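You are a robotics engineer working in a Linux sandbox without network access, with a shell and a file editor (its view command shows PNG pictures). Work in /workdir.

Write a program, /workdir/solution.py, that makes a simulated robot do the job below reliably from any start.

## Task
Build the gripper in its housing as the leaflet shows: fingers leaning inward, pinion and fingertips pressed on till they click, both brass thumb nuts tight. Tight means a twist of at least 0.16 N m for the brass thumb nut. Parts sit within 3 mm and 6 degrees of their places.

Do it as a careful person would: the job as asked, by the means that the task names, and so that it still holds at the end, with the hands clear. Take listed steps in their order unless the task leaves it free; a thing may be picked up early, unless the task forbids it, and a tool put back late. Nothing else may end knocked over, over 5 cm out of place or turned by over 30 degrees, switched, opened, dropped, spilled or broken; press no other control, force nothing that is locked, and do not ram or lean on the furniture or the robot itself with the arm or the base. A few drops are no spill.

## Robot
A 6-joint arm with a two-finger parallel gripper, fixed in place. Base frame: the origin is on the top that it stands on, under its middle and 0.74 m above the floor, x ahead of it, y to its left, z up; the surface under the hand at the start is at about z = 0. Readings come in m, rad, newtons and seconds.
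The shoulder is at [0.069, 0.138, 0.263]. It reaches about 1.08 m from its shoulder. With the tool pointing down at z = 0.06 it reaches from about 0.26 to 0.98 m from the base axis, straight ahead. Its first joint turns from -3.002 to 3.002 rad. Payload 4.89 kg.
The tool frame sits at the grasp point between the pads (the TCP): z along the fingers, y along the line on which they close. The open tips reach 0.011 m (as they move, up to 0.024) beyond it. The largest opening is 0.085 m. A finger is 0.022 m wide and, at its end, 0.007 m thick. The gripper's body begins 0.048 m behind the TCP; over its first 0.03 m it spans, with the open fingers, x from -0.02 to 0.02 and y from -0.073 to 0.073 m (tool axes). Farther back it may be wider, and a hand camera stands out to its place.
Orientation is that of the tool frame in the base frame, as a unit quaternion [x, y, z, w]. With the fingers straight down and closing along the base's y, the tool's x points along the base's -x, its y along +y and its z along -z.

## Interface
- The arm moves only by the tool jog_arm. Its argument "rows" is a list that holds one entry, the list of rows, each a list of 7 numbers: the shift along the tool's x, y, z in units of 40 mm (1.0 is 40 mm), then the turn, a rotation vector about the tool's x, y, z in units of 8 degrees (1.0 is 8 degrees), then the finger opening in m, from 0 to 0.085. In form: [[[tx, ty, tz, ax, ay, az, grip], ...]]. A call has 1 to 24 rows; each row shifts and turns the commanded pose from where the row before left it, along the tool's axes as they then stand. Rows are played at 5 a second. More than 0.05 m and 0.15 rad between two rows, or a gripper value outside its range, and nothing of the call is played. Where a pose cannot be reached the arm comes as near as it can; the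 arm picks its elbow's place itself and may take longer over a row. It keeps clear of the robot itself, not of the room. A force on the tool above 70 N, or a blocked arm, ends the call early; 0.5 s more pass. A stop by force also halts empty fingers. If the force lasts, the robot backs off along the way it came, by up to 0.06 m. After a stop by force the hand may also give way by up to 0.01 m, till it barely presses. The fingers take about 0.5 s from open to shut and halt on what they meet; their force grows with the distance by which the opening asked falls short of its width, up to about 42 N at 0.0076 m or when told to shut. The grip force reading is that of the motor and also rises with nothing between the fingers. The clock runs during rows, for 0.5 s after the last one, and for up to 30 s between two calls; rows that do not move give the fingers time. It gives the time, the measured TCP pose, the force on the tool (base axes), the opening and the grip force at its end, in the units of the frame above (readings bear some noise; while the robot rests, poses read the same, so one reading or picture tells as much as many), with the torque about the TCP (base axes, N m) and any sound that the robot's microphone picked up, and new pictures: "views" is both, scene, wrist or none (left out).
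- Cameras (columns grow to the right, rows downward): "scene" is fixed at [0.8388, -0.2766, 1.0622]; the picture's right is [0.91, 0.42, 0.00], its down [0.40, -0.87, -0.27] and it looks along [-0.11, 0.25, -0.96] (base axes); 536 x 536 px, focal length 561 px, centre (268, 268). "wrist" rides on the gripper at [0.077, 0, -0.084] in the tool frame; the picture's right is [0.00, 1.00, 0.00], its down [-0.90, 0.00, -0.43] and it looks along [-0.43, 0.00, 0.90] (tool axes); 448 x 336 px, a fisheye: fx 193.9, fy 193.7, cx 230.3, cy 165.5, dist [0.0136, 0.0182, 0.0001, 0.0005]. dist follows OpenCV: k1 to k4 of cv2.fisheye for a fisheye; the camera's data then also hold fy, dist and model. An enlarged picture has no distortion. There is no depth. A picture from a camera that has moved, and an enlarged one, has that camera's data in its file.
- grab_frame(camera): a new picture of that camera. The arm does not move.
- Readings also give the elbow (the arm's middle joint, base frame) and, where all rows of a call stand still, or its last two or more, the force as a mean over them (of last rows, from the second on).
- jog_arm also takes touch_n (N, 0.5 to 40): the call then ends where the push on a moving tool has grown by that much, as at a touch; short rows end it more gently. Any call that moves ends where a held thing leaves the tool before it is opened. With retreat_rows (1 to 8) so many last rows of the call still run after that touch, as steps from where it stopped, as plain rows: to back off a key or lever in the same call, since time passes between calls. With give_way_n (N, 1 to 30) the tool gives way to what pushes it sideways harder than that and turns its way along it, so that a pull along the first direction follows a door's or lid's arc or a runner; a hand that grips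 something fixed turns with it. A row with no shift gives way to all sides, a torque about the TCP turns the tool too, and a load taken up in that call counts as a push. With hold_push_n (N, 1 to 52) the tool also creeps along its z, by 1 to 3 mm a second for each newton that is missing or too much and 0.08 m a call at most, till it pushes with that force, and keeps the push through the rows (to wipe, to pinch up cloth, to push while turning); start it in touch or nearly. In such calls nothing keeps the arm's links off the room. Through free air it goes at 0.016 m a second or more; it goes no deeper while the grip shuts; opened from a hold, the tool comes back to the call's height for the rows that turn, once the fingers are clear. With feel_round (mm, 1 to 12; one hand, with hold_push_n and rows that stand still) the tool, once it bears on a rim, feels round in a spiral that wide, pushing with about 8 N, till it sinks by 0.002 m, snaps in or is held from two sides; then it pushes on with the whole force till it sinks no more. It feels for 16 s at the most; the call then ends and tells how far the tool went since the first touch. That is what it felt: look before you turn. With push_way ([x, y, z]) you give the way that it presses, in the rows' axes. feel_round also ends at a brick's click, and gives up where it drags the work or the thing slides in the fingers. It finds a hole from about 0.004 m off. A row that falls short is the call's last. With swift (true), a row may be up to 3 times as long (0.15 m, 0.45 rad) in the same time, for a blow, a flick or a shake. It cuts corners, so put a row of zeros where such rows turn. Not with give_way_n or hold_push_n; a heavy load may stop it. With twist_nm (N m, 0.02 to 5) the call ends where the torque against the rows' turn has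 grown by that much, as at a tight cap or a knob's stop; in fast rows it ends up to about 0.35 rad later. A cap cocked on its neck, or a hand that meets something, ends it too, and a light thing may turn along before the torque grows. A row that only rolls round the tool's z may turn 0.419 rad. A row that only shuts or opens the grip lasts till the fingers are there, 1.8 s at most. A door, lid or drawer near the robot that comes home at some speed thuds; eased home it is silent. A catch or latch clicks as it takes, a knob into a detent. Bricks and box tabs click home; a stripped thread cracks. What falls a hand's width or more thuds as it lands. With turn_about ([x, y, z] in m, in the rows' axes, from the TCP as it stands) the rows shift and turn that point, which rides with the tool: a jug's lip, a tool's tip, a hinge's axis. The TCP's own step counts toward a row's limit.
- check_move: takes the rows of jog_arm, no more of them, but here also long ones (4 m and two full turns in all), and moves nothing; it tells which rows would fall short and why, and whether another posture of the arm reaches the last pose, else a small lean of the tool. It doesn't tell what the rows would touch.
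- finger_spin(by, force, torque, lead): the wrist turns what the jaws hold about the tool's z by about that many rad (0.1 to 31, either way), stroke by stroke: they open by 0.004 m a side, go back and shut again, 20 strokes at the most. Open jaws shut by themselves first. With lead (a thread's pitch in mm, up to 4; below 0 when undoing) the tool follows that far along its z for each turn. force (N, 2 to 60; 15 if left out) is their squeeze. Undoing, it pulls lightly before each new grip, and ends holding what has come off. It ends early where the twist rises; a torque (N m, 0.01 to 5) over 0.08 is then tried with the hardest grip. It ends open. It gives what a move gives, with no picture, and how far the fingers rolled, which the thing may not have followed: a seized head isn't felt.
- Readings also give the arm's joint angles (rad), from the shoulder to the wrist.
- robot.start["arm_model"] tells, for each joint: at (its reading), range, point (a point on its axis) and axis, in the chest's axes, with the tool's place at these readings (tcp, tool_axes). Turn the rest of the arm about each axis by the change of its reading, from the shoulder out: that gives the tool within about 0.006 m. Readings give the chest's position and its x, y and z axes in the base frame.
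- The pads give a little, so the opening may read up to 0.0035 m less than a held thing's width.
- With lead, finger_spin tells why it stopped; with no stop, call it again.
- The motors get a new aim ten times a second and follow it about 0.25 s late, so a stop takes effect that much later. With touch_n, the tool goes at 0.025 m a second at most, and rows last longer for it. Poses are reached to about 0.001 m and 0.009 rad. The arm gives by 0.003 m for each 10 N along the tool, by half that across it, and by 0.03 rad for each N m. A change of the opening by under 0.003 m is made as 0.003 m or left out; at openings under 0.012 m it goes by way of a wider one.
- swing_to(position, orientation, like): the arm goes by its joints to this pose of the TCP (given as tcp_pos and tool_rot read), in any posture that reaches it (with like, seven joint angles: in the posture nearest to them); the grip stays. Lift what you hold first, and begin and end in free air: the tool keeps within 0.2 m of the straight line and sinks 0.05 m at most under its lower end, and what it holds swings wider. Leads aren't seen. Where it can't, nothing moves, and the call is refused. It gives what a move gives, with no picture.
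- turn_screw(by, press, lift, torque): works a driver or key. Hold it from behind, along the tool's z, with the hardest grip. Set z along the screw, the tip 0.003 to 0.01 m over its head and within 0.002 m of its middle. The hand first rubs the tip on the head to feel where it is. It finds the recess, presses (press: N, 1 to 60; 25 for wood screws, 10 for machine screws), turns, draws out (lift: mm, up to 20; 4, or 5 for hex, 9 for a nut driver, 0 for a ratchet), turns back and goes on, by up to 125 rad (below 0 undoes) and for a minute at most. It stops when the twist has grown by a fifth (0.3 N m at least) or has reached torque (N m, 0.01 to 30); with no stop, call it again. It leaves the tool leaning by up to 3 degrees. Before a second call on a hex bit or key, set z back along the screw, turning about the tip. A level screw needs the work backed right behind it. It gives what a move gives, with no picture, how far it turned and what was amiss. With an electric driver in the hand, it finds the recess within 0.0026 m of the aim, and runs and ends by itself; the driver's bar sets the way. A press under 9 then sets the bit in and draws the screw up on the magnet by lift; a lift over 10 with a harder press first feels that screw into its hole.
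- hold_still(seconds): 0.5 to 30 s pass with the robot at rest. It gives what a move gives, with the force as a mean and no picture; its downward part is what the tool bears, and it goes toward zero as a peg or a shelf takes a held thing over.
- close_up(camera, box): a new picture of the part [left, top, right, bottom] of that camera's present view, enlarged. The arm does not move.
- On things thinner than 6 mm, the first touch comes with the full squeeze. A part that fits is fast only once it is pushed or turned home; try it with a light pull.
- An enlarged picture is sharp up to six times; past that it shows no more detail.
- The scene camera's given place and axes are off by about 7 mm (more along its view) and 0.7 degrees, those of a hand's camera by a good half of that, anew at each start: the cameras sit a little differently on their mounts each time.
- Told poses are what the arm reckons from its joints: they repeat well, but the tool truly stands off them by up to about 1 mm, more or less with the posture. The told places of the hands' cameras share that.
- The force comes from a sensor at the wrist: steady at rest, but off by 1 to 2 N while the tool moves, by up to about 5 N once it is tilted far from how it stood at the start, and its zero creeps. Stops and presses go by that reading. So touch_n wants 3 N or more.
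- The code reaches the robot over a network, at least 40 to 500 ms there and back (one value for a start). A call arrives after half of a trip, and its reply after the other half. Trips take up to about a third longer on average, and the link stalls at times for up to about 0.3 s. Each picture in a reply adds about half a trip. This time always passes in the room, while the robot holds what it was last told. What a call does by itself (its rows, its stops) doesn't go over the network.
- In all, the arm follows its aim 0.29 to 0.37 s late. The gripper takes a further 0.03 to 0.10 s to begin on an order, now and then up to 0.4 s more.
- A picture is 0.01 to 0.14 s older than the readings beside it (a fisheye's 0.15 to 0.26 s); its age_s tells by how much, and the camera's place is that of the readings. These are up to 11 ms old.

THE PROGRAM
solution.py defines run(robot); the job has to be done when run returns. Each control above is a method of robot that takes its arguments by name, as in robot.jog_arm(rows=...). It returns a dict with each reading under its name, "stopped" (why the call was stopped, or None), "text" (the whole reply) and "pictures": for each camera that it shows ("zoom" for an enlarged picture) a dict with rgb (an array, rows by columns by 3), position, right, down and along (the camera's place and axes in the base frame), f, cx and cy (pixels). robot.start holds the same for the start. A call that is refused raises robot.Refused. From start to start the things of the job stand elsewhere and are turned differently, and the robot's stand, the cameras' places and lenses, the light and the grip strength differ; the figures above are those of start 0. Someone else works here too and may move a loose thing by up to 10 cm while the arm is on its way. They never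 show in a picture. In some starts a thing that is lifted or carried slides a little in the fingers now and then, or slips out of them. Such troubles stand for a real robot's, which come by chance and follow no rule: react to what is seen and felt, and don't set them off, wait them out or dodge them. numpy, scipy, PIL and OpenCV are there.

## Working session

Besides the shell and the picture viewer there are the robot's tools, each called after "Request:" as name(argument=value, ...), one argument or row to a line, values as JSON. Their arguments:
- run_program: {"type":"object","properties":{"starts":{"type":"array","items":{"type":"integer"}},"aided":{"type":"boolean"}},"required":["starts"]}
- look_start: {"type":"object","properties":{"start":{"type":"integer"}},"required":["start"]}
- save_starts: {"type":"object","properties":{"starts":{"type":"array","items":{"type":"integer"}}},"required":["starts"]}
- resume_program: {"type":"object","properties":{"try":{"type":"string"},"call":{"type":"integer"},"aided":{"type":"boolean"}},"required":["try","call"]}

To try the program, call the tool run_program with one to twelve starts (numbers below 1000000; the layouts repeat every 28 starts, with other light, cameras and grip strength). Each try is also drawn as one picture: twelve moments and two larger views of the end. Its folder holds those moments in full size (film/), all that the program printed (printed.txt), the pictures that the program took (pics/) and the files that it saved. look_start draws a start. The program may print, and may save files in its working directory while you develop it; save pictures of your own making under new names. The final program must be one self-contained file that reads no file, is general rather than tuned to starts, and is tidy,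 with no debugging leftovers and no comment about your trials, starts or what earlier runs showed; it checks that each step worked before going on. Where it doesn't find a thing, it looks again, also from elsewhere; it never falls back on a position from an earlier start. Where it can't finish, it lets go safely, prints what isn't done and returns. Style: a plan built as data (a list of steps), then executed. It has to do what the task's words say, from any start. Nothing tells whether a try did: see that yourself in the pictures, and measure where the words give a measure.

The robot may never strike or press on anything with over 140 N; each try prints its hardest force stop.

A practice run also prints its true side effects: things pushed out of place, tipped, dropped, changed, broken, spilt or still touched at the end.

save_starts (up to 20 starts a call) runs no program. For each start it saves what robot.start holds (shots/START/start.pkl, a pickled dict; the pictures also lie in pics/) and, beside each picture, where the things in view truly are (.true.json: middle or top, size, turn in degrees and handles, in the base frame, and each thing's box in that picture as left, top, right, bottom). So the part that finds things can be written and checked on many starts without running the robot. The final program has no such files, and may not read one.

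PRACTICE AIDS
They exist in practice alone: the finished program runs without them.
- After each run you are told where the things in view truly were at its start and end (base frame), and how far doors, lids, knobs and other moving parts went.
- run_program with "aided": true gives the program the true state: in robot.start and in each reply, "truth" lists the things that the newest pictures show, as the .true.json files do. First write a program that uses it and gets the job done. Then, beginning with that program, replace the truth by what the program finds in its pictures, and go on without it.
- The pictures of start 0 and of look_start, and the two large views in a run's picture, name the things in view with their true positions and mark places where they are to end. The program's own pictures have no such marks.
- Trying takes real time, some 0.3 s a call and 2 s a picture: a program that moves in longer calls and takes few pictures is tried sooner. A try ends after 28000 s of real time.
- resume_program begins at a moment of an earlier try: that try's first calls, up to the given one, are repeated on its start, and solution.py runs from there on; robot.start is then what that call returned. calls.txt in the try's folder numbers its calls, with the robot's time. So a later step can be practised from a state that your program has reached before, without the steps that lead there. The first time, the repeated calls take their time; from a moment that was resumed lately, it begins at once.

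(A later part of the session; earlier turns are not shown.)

```bash
cd /workdir && cat src/80_work.py src/90_run.py src/75_plan.py
```

```text
# ---------------------------------------------------------------- handling the parts

SQUEEZE = 8 * MM    # the opening asked falls short of the width by this much
RIM = 0.08          # the height of the housing's walls
PITCH = 1 * MM      # of the studs' thread
TIGHT = 0.25        # N m, well over the least that counts as tight

# How far a pose may be off in a fit: three shifts and three turns.
NEARLY_KNOWN = (MM, MM, MM, 0.1 * DEG, 0.1 * DEG, 0.3 * DEG)
ABOUT_TO_TAKE = (3 * MM, 3 * MM, 0.5 * MM, 1e-5, 1e-5, 5 * DEG)
HELD = (0.5 * MM, 0.2 * MM, 0.5 * MM, 0.03 * DEG, 0.05 * DEG, 0.2 * DEG)
SLID = (0.5 * MM, 0.2 * MM, 3 * MM, 0.03 * DEG, 3 * DEG, 0.2 * DEG)
PUT_IN = (2 * MM, 2 * MM, 2 * MM, 0.1 * DEG, 0.1 * DEG, 2 * DEG)
ASKEW = (4 * MM, 4 * MM, 4 * MM, 5 * DEG, 5 * DEG, 5 * DEG)


def pose_in_hand(view, shape, known, tool):
    """The pose of a held part: the known one, unless the picture speaks clearly for a slide, likeliest downward."""
    options = [(1, known), (1, fit_pose(shape, [view], known, HELD, MM, tool, MM))]
    downward = tool @ frame(turn=np.arctan2(-tool[2, 0], -tool[2, 2]) * EY)
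    for x, z in product((0, -2.5 * MM, 2.5 * MM), np.arange(-2.5, 11, 2.5) * MM):
        pose = fit_pose(shape, [view], frame(downward[:3, :3] @ (x, 0, z)) @ known, SLID, 1.5 * MM, downward, MM)
        options.append(((0.55 if x else 0.65) - 6 * apart(pose, known)[0], pose))
    return max(options, key=lambda option: option[0] * support(view, shape, option[1]))[1]


class Hand:
    """Takes parts, carries them and sets them down."""

    def __init__(self, bench):
        self.bench, self.arm = bench, bench.arm
        self.grip = None

    @property
    def carried(self):
        """The held part, with its pose in the base frame."""
        return Thing(self.bench.held.kind, self.arm.tool @ self.bench.held.pose)

    def tool_for(self, pose):
        return pose @ inv(self.bench.held.pose)

    def is_holding(self):
        return -4 * MM < self.arm.gap - self.grip.width < 2.5 * MM

    def fetch(self, thing, view, seat):
        """Take a part so that it can go on its seat, first moving it to a better place if need be."""
        bench, kind = self.bench, thing.kind
        for _ in range(5):
            grip, pose = next_move(thing, seat, bench.room(but=thing))
            self.take(thing, grip, view)
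            if pose is None:
                return
            thing, view = bench.inspect(self.set_down(pose))
            if not thing:
                thing, view = bench.find(kind)
        raise Trouble(f"the {kind.name} does not come to lie handy")

    def take(self, thing, grip, top_view):
        bench, arm, kind = self.bench, self.arm, thing.kind
        arm.opening, self.grip = grip.wide, grip
        bench.barred.append(grip.tool_for(thing.pose))
        bench.travel(raised(grip.tool_for(thing.pose), HOVER))
        view = arm.wrist_view(thing.middle, kind.shape.radius + 0.012).among(bench.bodies(but=thing))
        pose = fit_pose(kind.shape, [top_view, view], thing.pose, ABOUT_TO_TAKE, 1.5 * MM)
        if support(view, kind.shape, pose) < 0.35:
            raise Trouble(f"the {kind.name} is not where it was")
        if arm.move(grip.tool_for(pose), rest=1, touch_n=8):
            raise Trouble(f"the hand met something on its way to the {kind.name}")
        arm.set_fingers(max(0, grip.width - SQUEEZE))
        if not self.is_holding():
            raise Trouble(f"the fingers did not close on the {kind.name}")
        bench.loose.remove(thing)
        bench.barred.clear()
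        hold = grip.hold.copy()
        hold[[0, 2], 3] = (inv(arm.tool) @ pose)[[0, 2], 3]
        bench.held = Thing(kind, hold)
        if arm.rise(HOVER, rest=1):
            raise Trouble(f"the {kind.name} did not come up")
        self.see_held()

    def see_held(self):
        """Learn from a picture how the part lies in the fingers, also if it has slid."""
        arm, held, shape = self.arm, self.bench.held, self.bench.held.kind.shape
        if not self.is_holding():
            raise Trouble(f"the {held.kind.name} has left the fingers")
        view = arm.wrist_view(self.carried.middle, shape.radius + 0.01).among(self.bench.fixed_bodies())
        pose = pose_in_hand(view, shape, self.carried.pose, arm.tool)
        held.pose, held.support = inv(arm.tool) @ pose, support(view, shape, pose)
        if held.support < 0.3:
            raise Trouble(f"it is not clear how the {held.kind.name} lies in the fingers")

    def let_go(self, opening):
        """Open the fingers; gives the part as it was left."""
        thing = self.carried
        self.arm.set_fingers(opening)
        self.bench.held = None
        return thing

    def set_down(self, pose):
        """Set the held part on the table; gives it as a loose part."""
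        bench, arm, kind = self.bench, self.arm, self.bench.held.kind
        thing = Thing(kind, pose)
        bench.travel(self.tool_for(raised(pose, CRUISE)))
        bench.notice(arm.wrist_view(thing.middle, 0.08).among([self.carried.body]), LIKELY)
        room = bench.room()
        if min(room.gap_to(*thing.body), room.gap_to(hand_solid(round(self.grip.wide / MM)), self.tool_for(pose))) < 0:
            raise Trouble(f"the spot for the {kind.name} is taken")
        bench.travel(self.tool_for(raised(pose, 0.025)))
        self.see_held()
        arm.move(self.tool_for(raised(pose, 8 * MM)), touch_n=5)
        arm.move(self.tool_for(raised(pose, -4 * MM)), step=2 * MM, touch_n=3)
        if self.carried.middle[2] - thing.middle[2] > 6 * MM:
            raise Trouble(f"something is in the way of the {kind.name}")
        self.let_go(self.grip.wide)
        bench.loose.append(thing)
        arm.rise(HOVER)
        return thing

    def put_aside(self):
        """Set the held part down on a free spot."""
        bench, kind, room = self.bench, self.bench.held.kind, self.bench.room()
        grip = replace(self.grip, hold=bench.held.pose)
        spots = free_spots(room, self.carried.middle * (1, 1, 0), kind.shape.radius)
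        pose = next(places_for(kind, grip, spots, room), None)
        if pose is None:
            raise Trouble(f"there is no place to set the {kind.name} down")
        self.set_down(pose)

    def recover(self):
        """After a mishap: get clear, and be rid of what is held, or note where it may have fallen."""
        bench, arm = self.bench, self.arm
        arm.follow([], rest=2)
        if bench.held and not self.is_holding():
            kind, below = bench.held.kind, np.r_[self.carried.middle[:2], bench.table]
            bench.fallen.add(kind)
            bench.loose.append(Thing(kind, frame(below) @ kind.rests[0]))
            bench.held = None
        if not bench.held and self.grip:
            arm.set_fingers(max(arm.opening, self.grip.loose))
        if arm.tool[2, 3] < bench.table + 0.2:
            arm.move(within_reach(raised(arm.tool, HOVER)), touch_n=15)
        if bench.held:
            self.put_aside()

    def withdraw(self):
        """End with empty fingers, high over the work; what is still held is first lowered till it bears."""
        arm = self.arm
        with suppress(Trouble):
            if self.bench.held:
                arm.rise(self.bench.table - arm.tool[2, 3], touch_n=4)
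                self.let_go(self.grip.wide)
            arm.move(within_reach(raised(arm.tool, max(0, 0.3 - arm.tool[2, 3]))))


class Builder:
    """Carries out the steps of the plan."""

    def __init__(self, bench):
        self.bench, self.arm, self.hand = bench, bench.arm, Hand(bench)
        self.done = {}          # for each step: where its part was meant to go, and the part
        self.misplaced = None   # a part that lies wrongly in the housing, and a picture of it

    def carry_out(self, step):
        bench, hand = self.bench, self.hand
        place = bench.housing.pose @ frame(np.multiply(step.at, MM), step.yaw * DEG * EZ)
        found, self.misplaced = self.misplaced or bench.find(step.kind), None
        hand.fetch(*found, place)
        _, twin = best_seat(step.kind, hand.grip, place, bench.room()) or (0, None)
        if twin is None:
            raise Trouble(f"the hand has no room to put the {step.name} in")
        seat = self.leeway(step, place) @ twin
        self.arm.clicked = False
        seen = self.enter(step, seat)
        if step.fixing == "screw":
            fixed = self.screw(self.height_over(seen))
        else:
            fixed = step.fixing == "lay" or self.press(seen)
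        thing = hand.let_go(max(self.arm.gap, hand.grip.loose))
        thing.pose = seat if step.fixing == "screw" else seat @ inv(seen) @ thing.pose
        self.confirm(step, thing, twin, fixed)

    def leeway(self, step, place):
        """The shift by which the part that this one has to meet lies off its own place."""
        if not step.meets:
            return np.eye(4)
        meant, other = self.done[step.meets]
        point = apply(place, np.multiply(step.meets_at, MM))
        return frame((apply(other.pose @ inv(meant), point) - point) * (1, 1, 0))

    def housing_shift(self, view, thing):
        """How far the housing seems to be off its known pose in a picture that also shows this part."""
        housing = self.bench.housing.pose
        view = view.among([other.body for other in (*self.bench.fitted, thing)])
        return fit_pose(HOUSING.shape, [view], housing, NEARLY_KNOWN, 1.5 * MM) @ inv(housing)

    def housing_view(self):
        return self.arm.wrist_view(apply(self.bench.housing.pose, (0, 0, 0.07)), 0.085)

    def height_over(self, seat):
        return self.hand.carried.pose[2, 3] - seat[2, 3]

    def line_up(self, step, seat):
        """Bring the held part to just over its seat; gives the seat as the camera sees it from there."""
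        bench, arm, hand, corners = self.bench, self.arm, self.hand, step.kind.shape.corners
        bench.travel(hand.tool_for(raised(seat, max(step.depth * MM, bench.table + RIM - seat[2, 3]) + 0.018)))
        for tries in range(5):
            hand.see_held()
            if tries < 2:
                seen = self.housing_shift(self.housing_view(), hand.carried) @ seat
            goal = raised(seen, (step.depth + 3) * MM)
            off = apply(hand.carried.pose, corners) - apply(goal, corners)
            if tries and norm(off[:, :2], axis=1).max() < (0.35 + 0.1 * tries) * MM:
                break
            tool = part_way(arm.tool, hand.tool_for(goal), 0.7 if tries and abs(off).max() < 1.5 * MM else 1)
            above = raised(tool, max(4 * MM, off[:, 2].mean()))
            if arm.move(above, above, tool, rest=2, touch_n=5):
                raise Trouble(f"the {step.name} met something over its place")
        return seen

    def enter(self, step, seat):
        """Lower the held part till it rests in its place; push a tight fit on, and feel round on a rim."""
        arm, hand = self.arm, self.hand
        caught = (step.rests + min(2.5, (step.depth - step.rests) / 2)) * MM
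        for width in (2, 3.5):
            seen = self.line_up(step, seat)
            arm.move(hand.tool_for(raised(seen, -4 * MM)), step=2 * MM, touch_n=4)
            pushes = [{}] * (step.fixing == "click") + [{"feel_round": width}]
            for push in pushes:
                if self.height_over(seen) > caught and not arm.clicked:
                    self.push(12, **push)
            if not hand.is_holding():
                raise Trouble(f"the {step.name} has left the fingers")
            if self.height_over(seen) < caught or arm.clicked:
                return seen
            arm.rise(0.012)
        raise Trouble(f"the {step.name} does not go in")

    def push(self, *forces, **feeling):
        """Push along the tool with these forces in turn, till something clicks; then ease off."""
        arm = self.arm
        for force in forces:
            if not arm.clicked:
                arm.follow([], rest=3, hold_push_n=force, **feeling)
        arm.follow([], rest=3, hold_push_n=2)

    def press(self, seat):
        """Push the held part till it clicks, and take back what the push has shifted it sideways."""
        arm = self.arm
        if not arm.clicked:
            self.push(10, 14, 18, 22, 25)
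        off = (self.hand.carried.pose - seat)[:3, 3] * (1, 1, 0)
        if arm.clicked and norm(off) > 0.8 * MM:
            arm.move(frame(-off) @ arm.tool, rest=2, touch_n=8)
        return arm.clicked

    def press_from_above(self, thing):
        """Push on top of a part with shut fingers till it clicks."""
        arm, shape = self.arm, thing.kind.shape
        top = apply(thing.pose, shape.corners[:, 2].max() * EZ)
        tool = rolled(top + finger_reach(0) * EZ, -EZ, roll_of(arm.tool))
        arm.opening = 0
        self.bench.travel(raised(tool, 0.02))
        arm.move(raised(tool, -4 * MM), step=3 * MM, touch_n=4)
        self.push(15, 25, 35)
        return arm.clicked

    def screw(self, height):
        """Turn the nut between the fingers down its stud, by about this height; tells whether it came tight."""
        arm = self.arm
        level = arm.tool[2, 3]
        lowest = level - max(height, 0) - 1.5 * MM
        while level > lowest + 0.1 * MM:
            by = min(31, 2 * np.pi * (level - lowest) / PITCH)
            reply = arm.call("finger_spin", by=by, force=20, torque=TIGHT, lead=PITCH / MM)
            arm.aim, arm.opening = arm.tool, arm.gap
            if reply["stopped"]:
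                return "twist" in reply["stopped"]
            level -= max(reply["fingers rolled"], 1) / (2 * np.pi) * PITCH
            if abs(level - arm.tool[2, 3]) > 0.7 * MM:
                arm.rise(level - arm.tool[2, 3], rest=1)
        return False

    def regrip(self, thing):
        """Bring the open fingers round a part in the housing again, as they held it before."""
        bench, arm, grip = self.bench, self.arm, self.hand.grip
        arm.opening = grip.loose
        bench.travel(raised(grip.tool_for(thing.pose), 0.025))
        if arm.move(grip.tool_for(thing.pose), rest=1, touch_n=8):
            raise Trouble(f"the hand met something on its way back to the {thing.kind.name}")

    def screw_on(self, thing, place):
        """Go back to a nut that is on its stud, and turn it further."""
        self.regrip(thing)
        return self.screw(thing.pose[2, 3] - place[2, 3])

    def shift(self, thing, place):
        """Go back to a part that is in but off to one side, and slide it to its place."""
        arm, grip = self.arm, self.hand.grip
        self.regrip(thing)
        arm.set_fingers(grip.width - SQUEEZE)
        arm.move(grip.tool_for(raised(place, (thing.pose - place)[2, 3])), rest=2, touch_n=10)
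        arm.set_fingers(grip.loose)
        thing.pose = arm.tool @ grip.hold

    def measure(self, thing):
        """Draw back from a part in the housing and look at it from two sides; gives the picture from above."""
        bench, arm, shape = self.bench, self.arm, thing.kind.shape
        arm.rise(0.03, rest=2)
        bench.loose.append(thing)
        views = []
        for from_above in (False, True):
            if from_above:
                bench.face(apply(thing.pose, shape.skin[::8]), 0.17, but=thing)
            shift = self.housing_shift(self.housing_view(), thing)
            views.append(arm.wrist_view(thing.middle, shape.radius + 0.01).moved(inv(shift)).among(bench.fixed_bodies()))
        bench.loose.remove(thing)

        def borne_out(pose):
            return np.mean([support(view, shape, pose) for view in views])

        poses = [fit_pose(shape, views, raised(thing.pose, up * MM), PUT_IN, 1.5 * MM) for up in (0, 3)]
        if max(map(borne_out, poses)) < 0.45:
            poses += [fit_pose(shape, views, raised(thing.pose, up * MM), ASKEW, 5 * MM) for up in (0, 5, 10)]
        thing.pose = max(poses, key=borne_out)
        thing.support = borne_out(thing.pose)
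        return views[-1]

    def confirm(self, step, thing, place, fixed):
        """Check that the part sits in its place and is fixed, and see to what lacks; else have it taken out."""
        bench = self.bench
        for remedies_left in (3, 2, 1, 0):
            view = self.measure(thing)
            if thing.support < 0.3 and not self.arm.clicked:
                bench.fallen.add(step.kind)
                raise Trouble(f"the {step.name} is not to be seen in the housing")
            off = inv(place) @ thing.pose
            aside, turned = norm(off[:2, 3]), tilt_of(off) if step.kind.fold > 2 else norm(turn_of(off))
            in_line = aside < (1.8 if remedies_left > 1 else 2.7) * MM and turned < 4 * DEG
            if fixed and (in_line and off[2, 3] < 2 * MM or self.arm.clicked and not remedies_left):
                bench.fitted.append(thing)
                self.done[step.name] = place, thing
                return
            bench.loose.append(thing)
            astray = aside > 5 * MM or turned > 8 * DEG or off[2, 3] > (step.rests + 2) * MM
            if not remedies_left or astray and not self.arm.clicked:
                break
            with suppress(Trouble):
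                if not in_line:
                    self.shift(thing, place)
                elif step.fixing == "screw":
                    fixed = self.screw_on(thing, place)
                elif step.fixing == "click":
                    fixed = self.press_from_above(thing)
            bench.loose.remove(thing)
        self.misplaced = thing, view
        raise Trouble(f"the {step.name} does not sit right")


# ---------------------------------------------------------------- the job

MISHAPS = (Trouble, ValueError, IndexError, cv2.error)    # the others come of pictures with nothing to go by


def persist(action, recover, attempts):
    """Do something, recovering from trouble between the attempts; the last trouble is passed on."""
    for attempts_left in reversed(range(attempts)):
        try:
            return action()
        except MISHAPS as trouble:
            print(f"Trouble: {trouble}.")
            recover()
            if not attempts_left:
                raise


def run(robot):
    bench = Bench(Arm(robot))
    builder = Builder(bench)
    try:
        persist(bench.get_to_know, lambda: None, 2)
        for step in PLAN:
            persist(lambda: builder.carry_out(step), lambda: persist(builder.hand.recover, lambda: None, 3), 6)
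            print(f"The {step.name} is in.")
    except MISHAPS:
        print("Not done:", ", ".join(step.name for step in PLAN if step.name not in builder.done))
    builder.hand.withdraw()
# ---------------------------------------------------------------- the plan

@dataclass
class Step:
    """One part to put in. Places are in millimetres and degrees, in the housing's frame."""

    name: str
    kind: Kind
    at: tuple
    yaw: float
    depth: float                    # how high over its place it can first meet something
    fixing: str = "lay"             # lay, click or screw
    rests: float = 0                # how high over its place it rests until it is fixed
    meets: str = None               # the earlier step whose part it has to line up with
    meets_at: tuple = (0, 0, 0)     # and where, in its own frame


PLAN = [
    Step("servo", SERVO, (0, 0, 32.2), 0, 14.5),
    Step("pinion", PINION, (0, 0, 70.3), 0, 6, "click", 1.3, "servo"),
    Step("first rack", RACK, (-53, 0, 70.1), 0, 10, meets="pinion", meets_at=(53, -18, 0)),
    Step("second rack", RACK, (53, 0, 70.1), 180, 10, meets="pinion", meets_at=(53, -18, 0)),
    Step("cover plate", COVER, (0, 0, 80), 0, 12.5),
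    Step("first thumb nut", NUT, (0, 46, 85), 0, 7.7, "screw", 5.7),
    Step("second thumb nut", NUT, (0, -46, 85), 0, 7.7, "screw", 5.7),
    Step("first finger", FINGER, (-53, 0, 78.1), 0, 24.5, meets="first rack"),
    Step("second finger", FINGER, (53, 0, 78.1), 180, 24.5, meets="second rack"),
    Step("first fingertip", TIP, (-43, 0, 134), 0, 8.5, "click", 3.2, "first finger"),
    Step("second fingertip", TIP, (43, 0, 134), 0, 8.5, "click", 3.2, "second finger"),
]
```

```bash
cd /workdir && cat src/70_bench.py src/40_body.py src/50_arm.py
```

```text
# ---------------------------------------------------------------- the bench

SIGHT = unit(np.array([-0.2, 0, 1]))    # a line of sight past the fingers, in the tool frame
LEANS = [0, 0.2, *(size * 1j ** quarter for size in (0.4, 0.7) for quarter in np.arange(0, 4, 0.5))]
SURVEY = [(way * x, y, 0) for way, y in ((1, -0.05), (-1, 0.13), (1, -0.23)) for x in np.linspace(-0.33, 0.33, 5)]
FAINT, LIKELY, CLEAR = 0.3, 0.42, 0.5   # the support for a part that may be there, up to one that is
SOUGHT = (FINGER, TIP, PINION, NUT, ROLLER, SERVO, RACK, COVER)


def overlap(a, b):
    inside = a.kind.shape.distance(apply(inv(a.pose) @ b.pose, b.kind.shape.cloud))
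    return inside.min() < -1.5 * MM or norm(a.middle - b.middle) < 0.01


class Bench:
    """What is known of the things on the bench, and the ways to look at them."""

    def __init__(self, arm):
        self.arm = arm
        self.housing = self.leaflet = self.held = None
        self.loose, self.fitted = [], []
        self.fallen = set()     # the kinds of which a part may lie any way up
        self.barred = []

    @property
    def table(self):
        return self.housing.pose[2, 3]

    def fixed_bodies(self):
        return [thing.body for thing in (self.housing, self.leaflet, *self.fitted)]

    def bodies(self, but=None):
        return self.fixed_bodies() + [thing.body for thing in self.loose if thing is not but]

    def room(self, but=None):
        return Room(self.housing.pose, self.bodies(but), self.barred)

    def travel(self, goal):
        """Take the tool to a pose by a clear way; where that is narrow, go slowly and stop at a touch."""
        arm, room, opening = self.arm, self.room(), max(self.arm.gap, self.arm.opening)
        poses = room.route(arm.aim, goal, opening, self.held)
        if poses is None:
            raise Trouble("there is no clear way for the arm")
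        near = [room.clearance(pose, opening, self.held, -1, True) < 0.012 for pose in (arm.aim, *poses)]
        for narrow, leg in groupby(range(len(poses)), lambda i: near[i] or near[i + 1]):
            stopped = arm.follow([poses[i] for i in leg], rest=2, **{"touch_n": 12} if narrow else {})
            if stopped:
                raise Trouble(f"the arm stopped on its way: {stopped}")

    def sighting(self, point, distance, lean, roll):
        """The tool's pose that has the camera at this distance from the point.

        The lean is a complex number: radians away from the shoulder, and to the left.
        """
        outward = unit((point - SHOULDER) * (1, 1, 0))
        along = -frame(turn=np.imag(lean) * outward + np.real(lean) * cross(outward, EZ))[:3, 2]
        tool = frame(point)
        for _ in range(3):
            tool = rolled(tool[:3, 3], along, roll)
            tool[:3, 3] = point - tool[:3, :3] @ (distance * SIGHT + self.arm.mount[:3, 3])
        return tool

    def face(self, points, distance, but=None, slant=0.0):
        """Take the camera to where it sees these points best, from above or at about this slant."""
        arm, room, bodies, middle = self.arm, self.room(), self.bodies(but), points.mean(0)
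        now = roll_of(arm.tool)

        def cost(tool):
            eye = apply(tool, arm.mount[:3, 3])
            return (abs(np.arccos(unit(eye - middle)[2]) - slant) + 0.3 * tilt_of(tool) + 0.06 * abs(roll_of(tool) - now)
                    + 2 * hidden(eye, points, bodies).mean())

        tools = [self.sighting(middle, distance, lean, roll) for lean in LEANS for roll in np.linspace(-2.8, 2.8, 9)]
        tools = [tool for tool in tools if arm_points(tool) is not None]
        for tool in sorted(tools, key=cost):
            if room.clearance(tool, arm.gap, self.held) > 0.015:
                return self.travel(tool)
        raise Trouble("the camera cannot get to look there")

    def get_to_know(self):
        self.arm.opening = WIDEST
        self.find_fixtures()
        self.calibrate()
        self.survey()

    def find_fixtures(self):
        """Find the housing and the leaflet behind it; if they do not show, lift the hand and use its camera too."""
        arm = self.arm
        for attempt in range(5):
            if attempt % 2:
                arm.rise(0.06, rest=2)
            view = arm.wrist_view(np.array([0.7, 0, 0]), 0.4) if attempt in (2, 4) else arm.scene_view()
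            housing = find_housing(view)
            if housing.support >= 0.4:
                ways = [(pose, find_leaflet(view, pose)) for pose in (housing.pose, housing.pose @ spin(np.pi))]
                housing.pose, self.leaflet = max(ways, key=lambda way: support(view, HOUSING.shape, way[0]) + way[1].support)
                self.housing = housing
                return
        raise Trouble("the housing is not to be seen")

    def calibrate(self):
        """Look at the housing from all round, to learn its true pose and that of the hand's camera."""
        arm, housing, room = self.arm, self.housing, self.room()
        leaflet = inv(housing.pose) @ self.leaflet.pose
        views = []
        for lean, roll in ((0, -2.4), (0.4, -1.6), (0, -0.8), (-0.3, 0), (0, 0.8), (0.4, 1.6), (0, 2.4)):
            middle = apply(housing.pose, (0, 0, 0.07))
            tool = self.sighting(middle, 0.24, lean, roll)
            if room.clearance(tool, arm.gap) < 0.015:
                continue
            self.travel(tool)
            views.append(arm.wrist_view(middle, 0.09))
            if len(views) == 1:
                facing = spin(turn_of(housing.pose)[2])
                housing.pose = match(views[0], HOUSING, middle * (1, 1, 0), 0.045, [facing], 10 * DEG).pose
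        housing.pose, arm.mount_error = fit_housing_and_mount(views, housing.pose)
        self.leaflet.pose = housing.pose @ leaflet

    def notice(self, view, least=FAINT):
        """Bring the list of loose parts up to date with a picture; those in full view need the least support."""
        view = bare = view.among(self.fixed_bodies())

        def in_full_view(thing):
            return bare.shows(apply(thing.pose, thing.kind.shape.cloud)).mean() > 0.9

        for thing in filter(in_full_view, self.loose):
            thing.pose = fit_pose(thing.kind.shape, [view], thing.pose, ON_TABLE, 3 * MM)
            thing.support = likeness(view, thing.kind, thing.pose)
        view = view.among([thing.body for thing in self.loose if thing.support >= CLEAR])
        for kind in SOUGHT:
            rests = kind.rests if kind in self.fallen else kind.rests[:kind.usual]
            for spot in spots_for(view, kind, self.table):
                x, y, _ = apply(inv(self.housing.pose), spot)
                if -0.53 < x < 0.47 and abs(y) < WALL:
                    thing = match(view, kind, spot, 0.015 + 0.2 * kind.shape.radius, rests)
                    if self.enter(thing) and thing.support >= CLEAR:
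                        view = view.among([thing.body])
        self.loose = [thing for thing in self.loose if thing.support >= least or not in_full_view(thing)]

    def enter(self, thing):
        """Add a part to the loose ones, unless something likelier has its place."""
        if thing.support < FAINT or overlap(self.housing, thing):
            return False
        rivals = [other for other in self.loose if overlap(thing, other)]
        if any(other.support > thing.support for other in rivals):
            return False
        self.loose = [other for other in self.loose if other not in rivals] + [thing]
        return True

    def survey(self, shift=(0, 0, 0), until=None):
        """Look over the table round the housing, if wanted only till a part of some kind is seen."""
        for spot in SURVEY:
            with suppress(Trouble):
                point = apply(self.housing.pose, np.add(spot, shift))
                self.face(point[None], 0.27)
                self.notice(self.arm.wrist_view(point, 0.135))
            if any(thing.kind is until and thing.support >= CLEAR for thing in self.loose):
                return

    def inspect(self, guess, slant=0.3):
        """Look closely at a part and its neighbours; gives the part as it really lies (or None), and the picture."""
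        kind, radius = guess.kind, guess.kind.shape.radius
        self.face(apply(guess.pose, kind.shape.skin[::8]), 0.2, guess, slant)
        self.notice(self.arm.wrist_view(guess.middle, 0.11), LIKELY)
        guess = min((thing for thing in self.loose if thing.kind is kind and norm(thing.middle - guess.middle) < 0.03),
                    key=lambda thing: norm(thing.middle - guess.middle), default=guess)
        self.loose = [thing for thing in self.loose if thing is not guess]
        sure = [thing.body for thing in self.loose if thing.support >= CLEAR and not overlap(thing, guess)]
        view = self.arm.wrist_view(guess.middle, radius + 0.02).among(self.fixed_bodies() + sure)
        thing = match(view, kind, np.r_[guess.middle[:2], self.table], 0.01 + 0.1 * radius, kind.rests, thorough=True)
        if thing.support < CLEAR:
            return None, view
        self.loose = [other for other in self.loose if not overlap(thing, other)] + [thing]
        return thing, view

    def find(self, kind):
        """A loose part of this kind and a close picture of it."""
        for shift, slant in ((None, 0.3), ((0, 0, 0), 0.5), ((-0.1, 0.08, 0), 0), ((0.08, -0.06, 0), 0.6)):
            if shift:
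                self.survey(shift, until=kind)
                self.fallen.add(kind)
            for _ in range(5):
                guesses = [thing for thing in self.loose if thing.kind is kind]
                if guesses:
                    thing, view = self.inspect(max(guesses, key=lambda thing: thing.support), slant)
                    if thing:
                        return thing, view
        raise Trouble(f"no {kind.name} is to be seen")


# ---------------------------------------------------------------- the robot's body

SHOULDER = np.array([0.06, 0, 0.263])
UPPER_ARM, FOREARM, SIDESTEP, WRIST_LINK, HAND_LENGTH = 0.425, 0.392, 0.134, 0.1, 0.242
UPPER_ARM_SIDESTEP = 0.158
LINK_RADII = np.linspace([0.06, 0.06, 0.06, 0.05, 0.05, 0.05], [0.06, 0.06, 0.05, 0.05, 0.05, 0.045], 7).ravel()
ROLL_LIMIT = 3.0
WIDEST = 0.085


def finger_reach(opening):
    """How far beyond the TCP the fingers end; they swing forward as they close."""
    return (np.sqrt(57 ** 2 - (opening / MM / 2 - 6) ** 2) - 32.8) * MM


@lru_cache
def hand_solid(opening_mm, camera=True):
    """Pads, their backings, knuckles, links, body and camera, in the tool frame."""
    end = finger_reach(opening_mm * MM) / MM
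    pieces = [box(-38, 38, -38, 38, -180, -86), box(-20, 20, -38, 38, -86, -50), box(-57, -32, -15, 15, -125, -86)]
    if camera:
        pieces.append(box(38, 99, -15, 15, -125, -86))
    for s in (1, -1):
        face, back, knuckle = (s * (opening_mm / 2 + y) for y in (0, 6.5, 33))
        pieces += [box(-11, 11, face, back, end - 37.5, end - 2.5) + rect(-8.5, 8.5, face, back, end),
                   box(-7.5, 7.5, back, back + s * 6.5, end - 39, end - 14)
                   + rect(-7.5, 7.5, back, back + s * 4, end - 6),
                   box(-14, 14, face, knuckle, end - 60, end - 38) + rect(-14, 14, s * 20, s * 71, -70),
                   rect(-19.5, 19.5, face, face + s * 13, end - 40) + rect(-19.5, 19.5, 0, s * 25, -60),
                   box(-14, 14, 0, s * 71, -93, -66)]
    return Solid(pieces)


def wrist_axes(position, along):
    """For a TCP and the tool's z: the axes of the elbow and of the middle wrist joint."""
    x, y, _ = position - HAND_LENGTH * along - SHOULDER
    heading = np.arctan2(y, x) - np.arcsin(min(1.0, SIDESTEP / np.hypot(x, y)))
    elbow_axis = np.array([-np.sin(heading), np.cos(heading), 0])
    return elbow_axis, unit(cross(along, elbow_axis))


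def rolled(position, along, roll):
    """The tool's pose with its last joint at this angle."""
    _, outward = wrist_axes(position, along)
    return axes_frame(-outward, cross(outward, along), along, position) @ spin(roll)


def roll_of(tool):
    _, outward = wrist_axes(tool[:3, 3], tool[:3, 2])
    return np.arctan2(outward @ tool[:3, 1], -outward @ tool[:3, 0])


def tilt_of(pose):
    """The angle between a pose's z and the vertical, whichever way it points."""
    return np.arccos(min(1.0, abs(pose[2, 2])))


def arm_points(tool, strained=False):
    """The centres of balls (LINK_RADII) that fill the arm's links, or None where it cannot hold the tool so.

    Unless it may be strained, the arm keeps a little of its reach and of its last joint's range to spare.
    """
    elbow_axis, outward = wrist_axes(tool[:3, 3], tool[:3, 2])
    wrist = tool[:3, 3] - HAND_LENGTH * tool[:3, 2]
    bend = wrist - WRIST_LINK * outward
    span = bend - SIDESTEP * elbow_axis - SHOULDER
    length = norm(span)
    spare = 1 * MM if strained else 6 * MM
    if not 0.195 + spare < length < UPPER_ARM + FOREARM - spare or abs(roll_of(tool)) > ROLL_LIMIT - 10 * spare:
        return None
    ahead = (UPPER_ARM ** 2 - FOREARM ** 2 + length ** 2) / (2 * length)
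    elbow = SHOULDER + (ahead * span + np.sqrt(UPPER_ARM ** 2 - ahead ** 2) * cross(span, elbow_axis)) / length
    aside = UPPER_ARM_SIDESTEP * elbow_axis
    chain = np.array([SHOULDER + aside, elbow + aside, elbow, SHOULDER + span, bend, wrist,
                      wrist + 0.06 * tool[:3, 2]])
    return np.linspace(chain[:-1], chain[1:], 7).reshape(-1, 3)


def line(start, end, step=0.035, turn=0.13):
    """Poses on the straight way between two, with the last joint kept within its range."""
    rolls, lean = (roll_of(start), roll_of(end)), swing(start[:3, 2], end[:3, 2])
    distance, angle = apart(start, end)
    if abs(rolls[1] - rolls[0]) > 1:
        angle = max(angle, abs(rolls[1] - rolls[0]))
    for count in range(int(max(distance / step, angle / turn)) + 1, 200, 2):
        poses = [rolled(start[:3, 3] + share * (end - start)[:3, 3],
                        frame(turn=share * lean)[:3, :3] @ start[:3, 2],
                        rolls[0] + share * (rolls[1] - rolls[0]))
                 for share in np.linspace(0, 1, count + 1)]
        if all(apart(a, b)[1] < 0.145 for a, b in zip(poses, poses[1:])):
            break
    return poses[1:]


# ---------------------------------------------------------------- the arm and its cameras

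class Arm:
    """Moves the tool, works the fingers and takes pictures.

    `aim` is the pose that the arm was told, `tool` the pose that it has.
    """

    def __init__(self, robot):
        self.robot = robot
        self.lens = robot.start["pictures"]["wrist"]
        self.opening = min(WIDEST, robot.start["finger_gap"])
        self.note(robot.start)
        self.aim = self.tool
        self.told_mount = inv(self.tool) @ camera_pose(self.lens)
        self.mount_error = np.eye(4)
        self.pictures = 1
        self.clicked = False

    @property
    def mount(self):
        return self.told_mount @ self.mount_error

    def note(self, reply):
        self.tool = frame(reply["tcp_pos"], Rotation.from_quat(reply["tool_rot"]).as_rotvec())
        self.gap = reply["finger_gap"]

    def call(self, control, **arguments):
        try:
            reply = getattr(self.robot, control)(**arguments)
        except self.robot.Refused as refusal:
            raise Trouble(f"{control} was refused: {refusal}") from None
        self.note(reply)
        self.clicked |= any(sound in str(reply.get("heard")) for sound in ("snap", "click"))
        return reply

    def follow(self, poses, rest=0, **guards):
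        """Aim at the poses in turn and rest for some rows; tells why it stopped early, if it did."""
        aims = [self.aim, *poses]
        steps = [inv(a) @ b for a, b in zip(aims, poses)] + rest * [np.eye(4)]
        rows = [np.r_[step[:3, 3] / 0.04, turn_of(step) / (8 * DEG), self.opening].tolist() for step in steps]
        stopped = None
        while rows and not stopped:
            stopped = self.call("jog_arm", rows=[rows[:24]], **guards)["stopped"]
            del rows[:24]
        distance, angle = apart(aims[-1], self.tool)
        self.aim = self.tool if stopped or distance > 2.5 * MM or angle > 1.2 * DEG else aims[-1]
        return stopped

    def move(self, *tools, rest=0, step=0.035, **guards):
        """Go straight through some poses nearby, allowing for how far the tool stands off its aim."""
        aims = [self.aim, *(tool @ inv(self.tool) @ self.aim for tool in tools)]
        return self.follow([pose for a, b in zip(aims, aims[1:]) for pose in line(a, b, step)], rest, **guards)

    def rise(self, height, **options):
        return self.move(raised(self.tool, height), **options)

    def set_fingers(self, opening):
        self.opening = float(np.clip(opening, 0, WIDEST))
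        self.follow([], rest=3)

    def scene_view(self):
        picture = self.robot.grab_frame(camera="scene")["pictures"]["scene"]
        return View(picture["rgb"], camera_pose(picture), picture["f"], (picture["cx"], picture["cy"]))

    def wrist_view(self, point, radius):
        """An enlarged picture of the ball round a point, from where the hand stands."""
        lens, size = self.lens, np.array(self.lens["rgb"].shape[1::-1])
        local = apply(inv(self.tool @ self.mount), point)
        off_axis = np.arctan2(norm(local[:2]), local[2])
        bent = off_axis * np.polyval([*lens["dist"][::-1], 1], off_axis ** 2)
        half = np.clip(lens["f"] * np.arctan(radius / norm(local)), size[0] / 12, size[1] / 2.4)
        centre = np.clip((lens["cx"], lens["cy"]) + lens["f"] * bent * unit(local[:2]), half, size - half)
        window = np.r_[centre - half, centre + half].round().astype(int).tolist()
        picture = self.robot.close_up(camera="wrist", box=window)["pictures"]["zoom"]
        self.steady_by(camera_pose(picture))
        return View(picture["rgb"], self.tool @ self.mount, picture["f"], (picture["cx"], picture["cy"]),
                    [(hand_solid(round(self.gap / MM), camera=False), self.tool)])

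    def steady_by(self, camera):
        """The camera's told place is steadier than the tool's, so take the tool's from it."""
        self.pictures += 1
        self.told_mount = part_way(self.told_mount, inv(self.tool) @ camera, 1 / self.pictures)
        self.tool = camera @ inv(self.told_mount)
```

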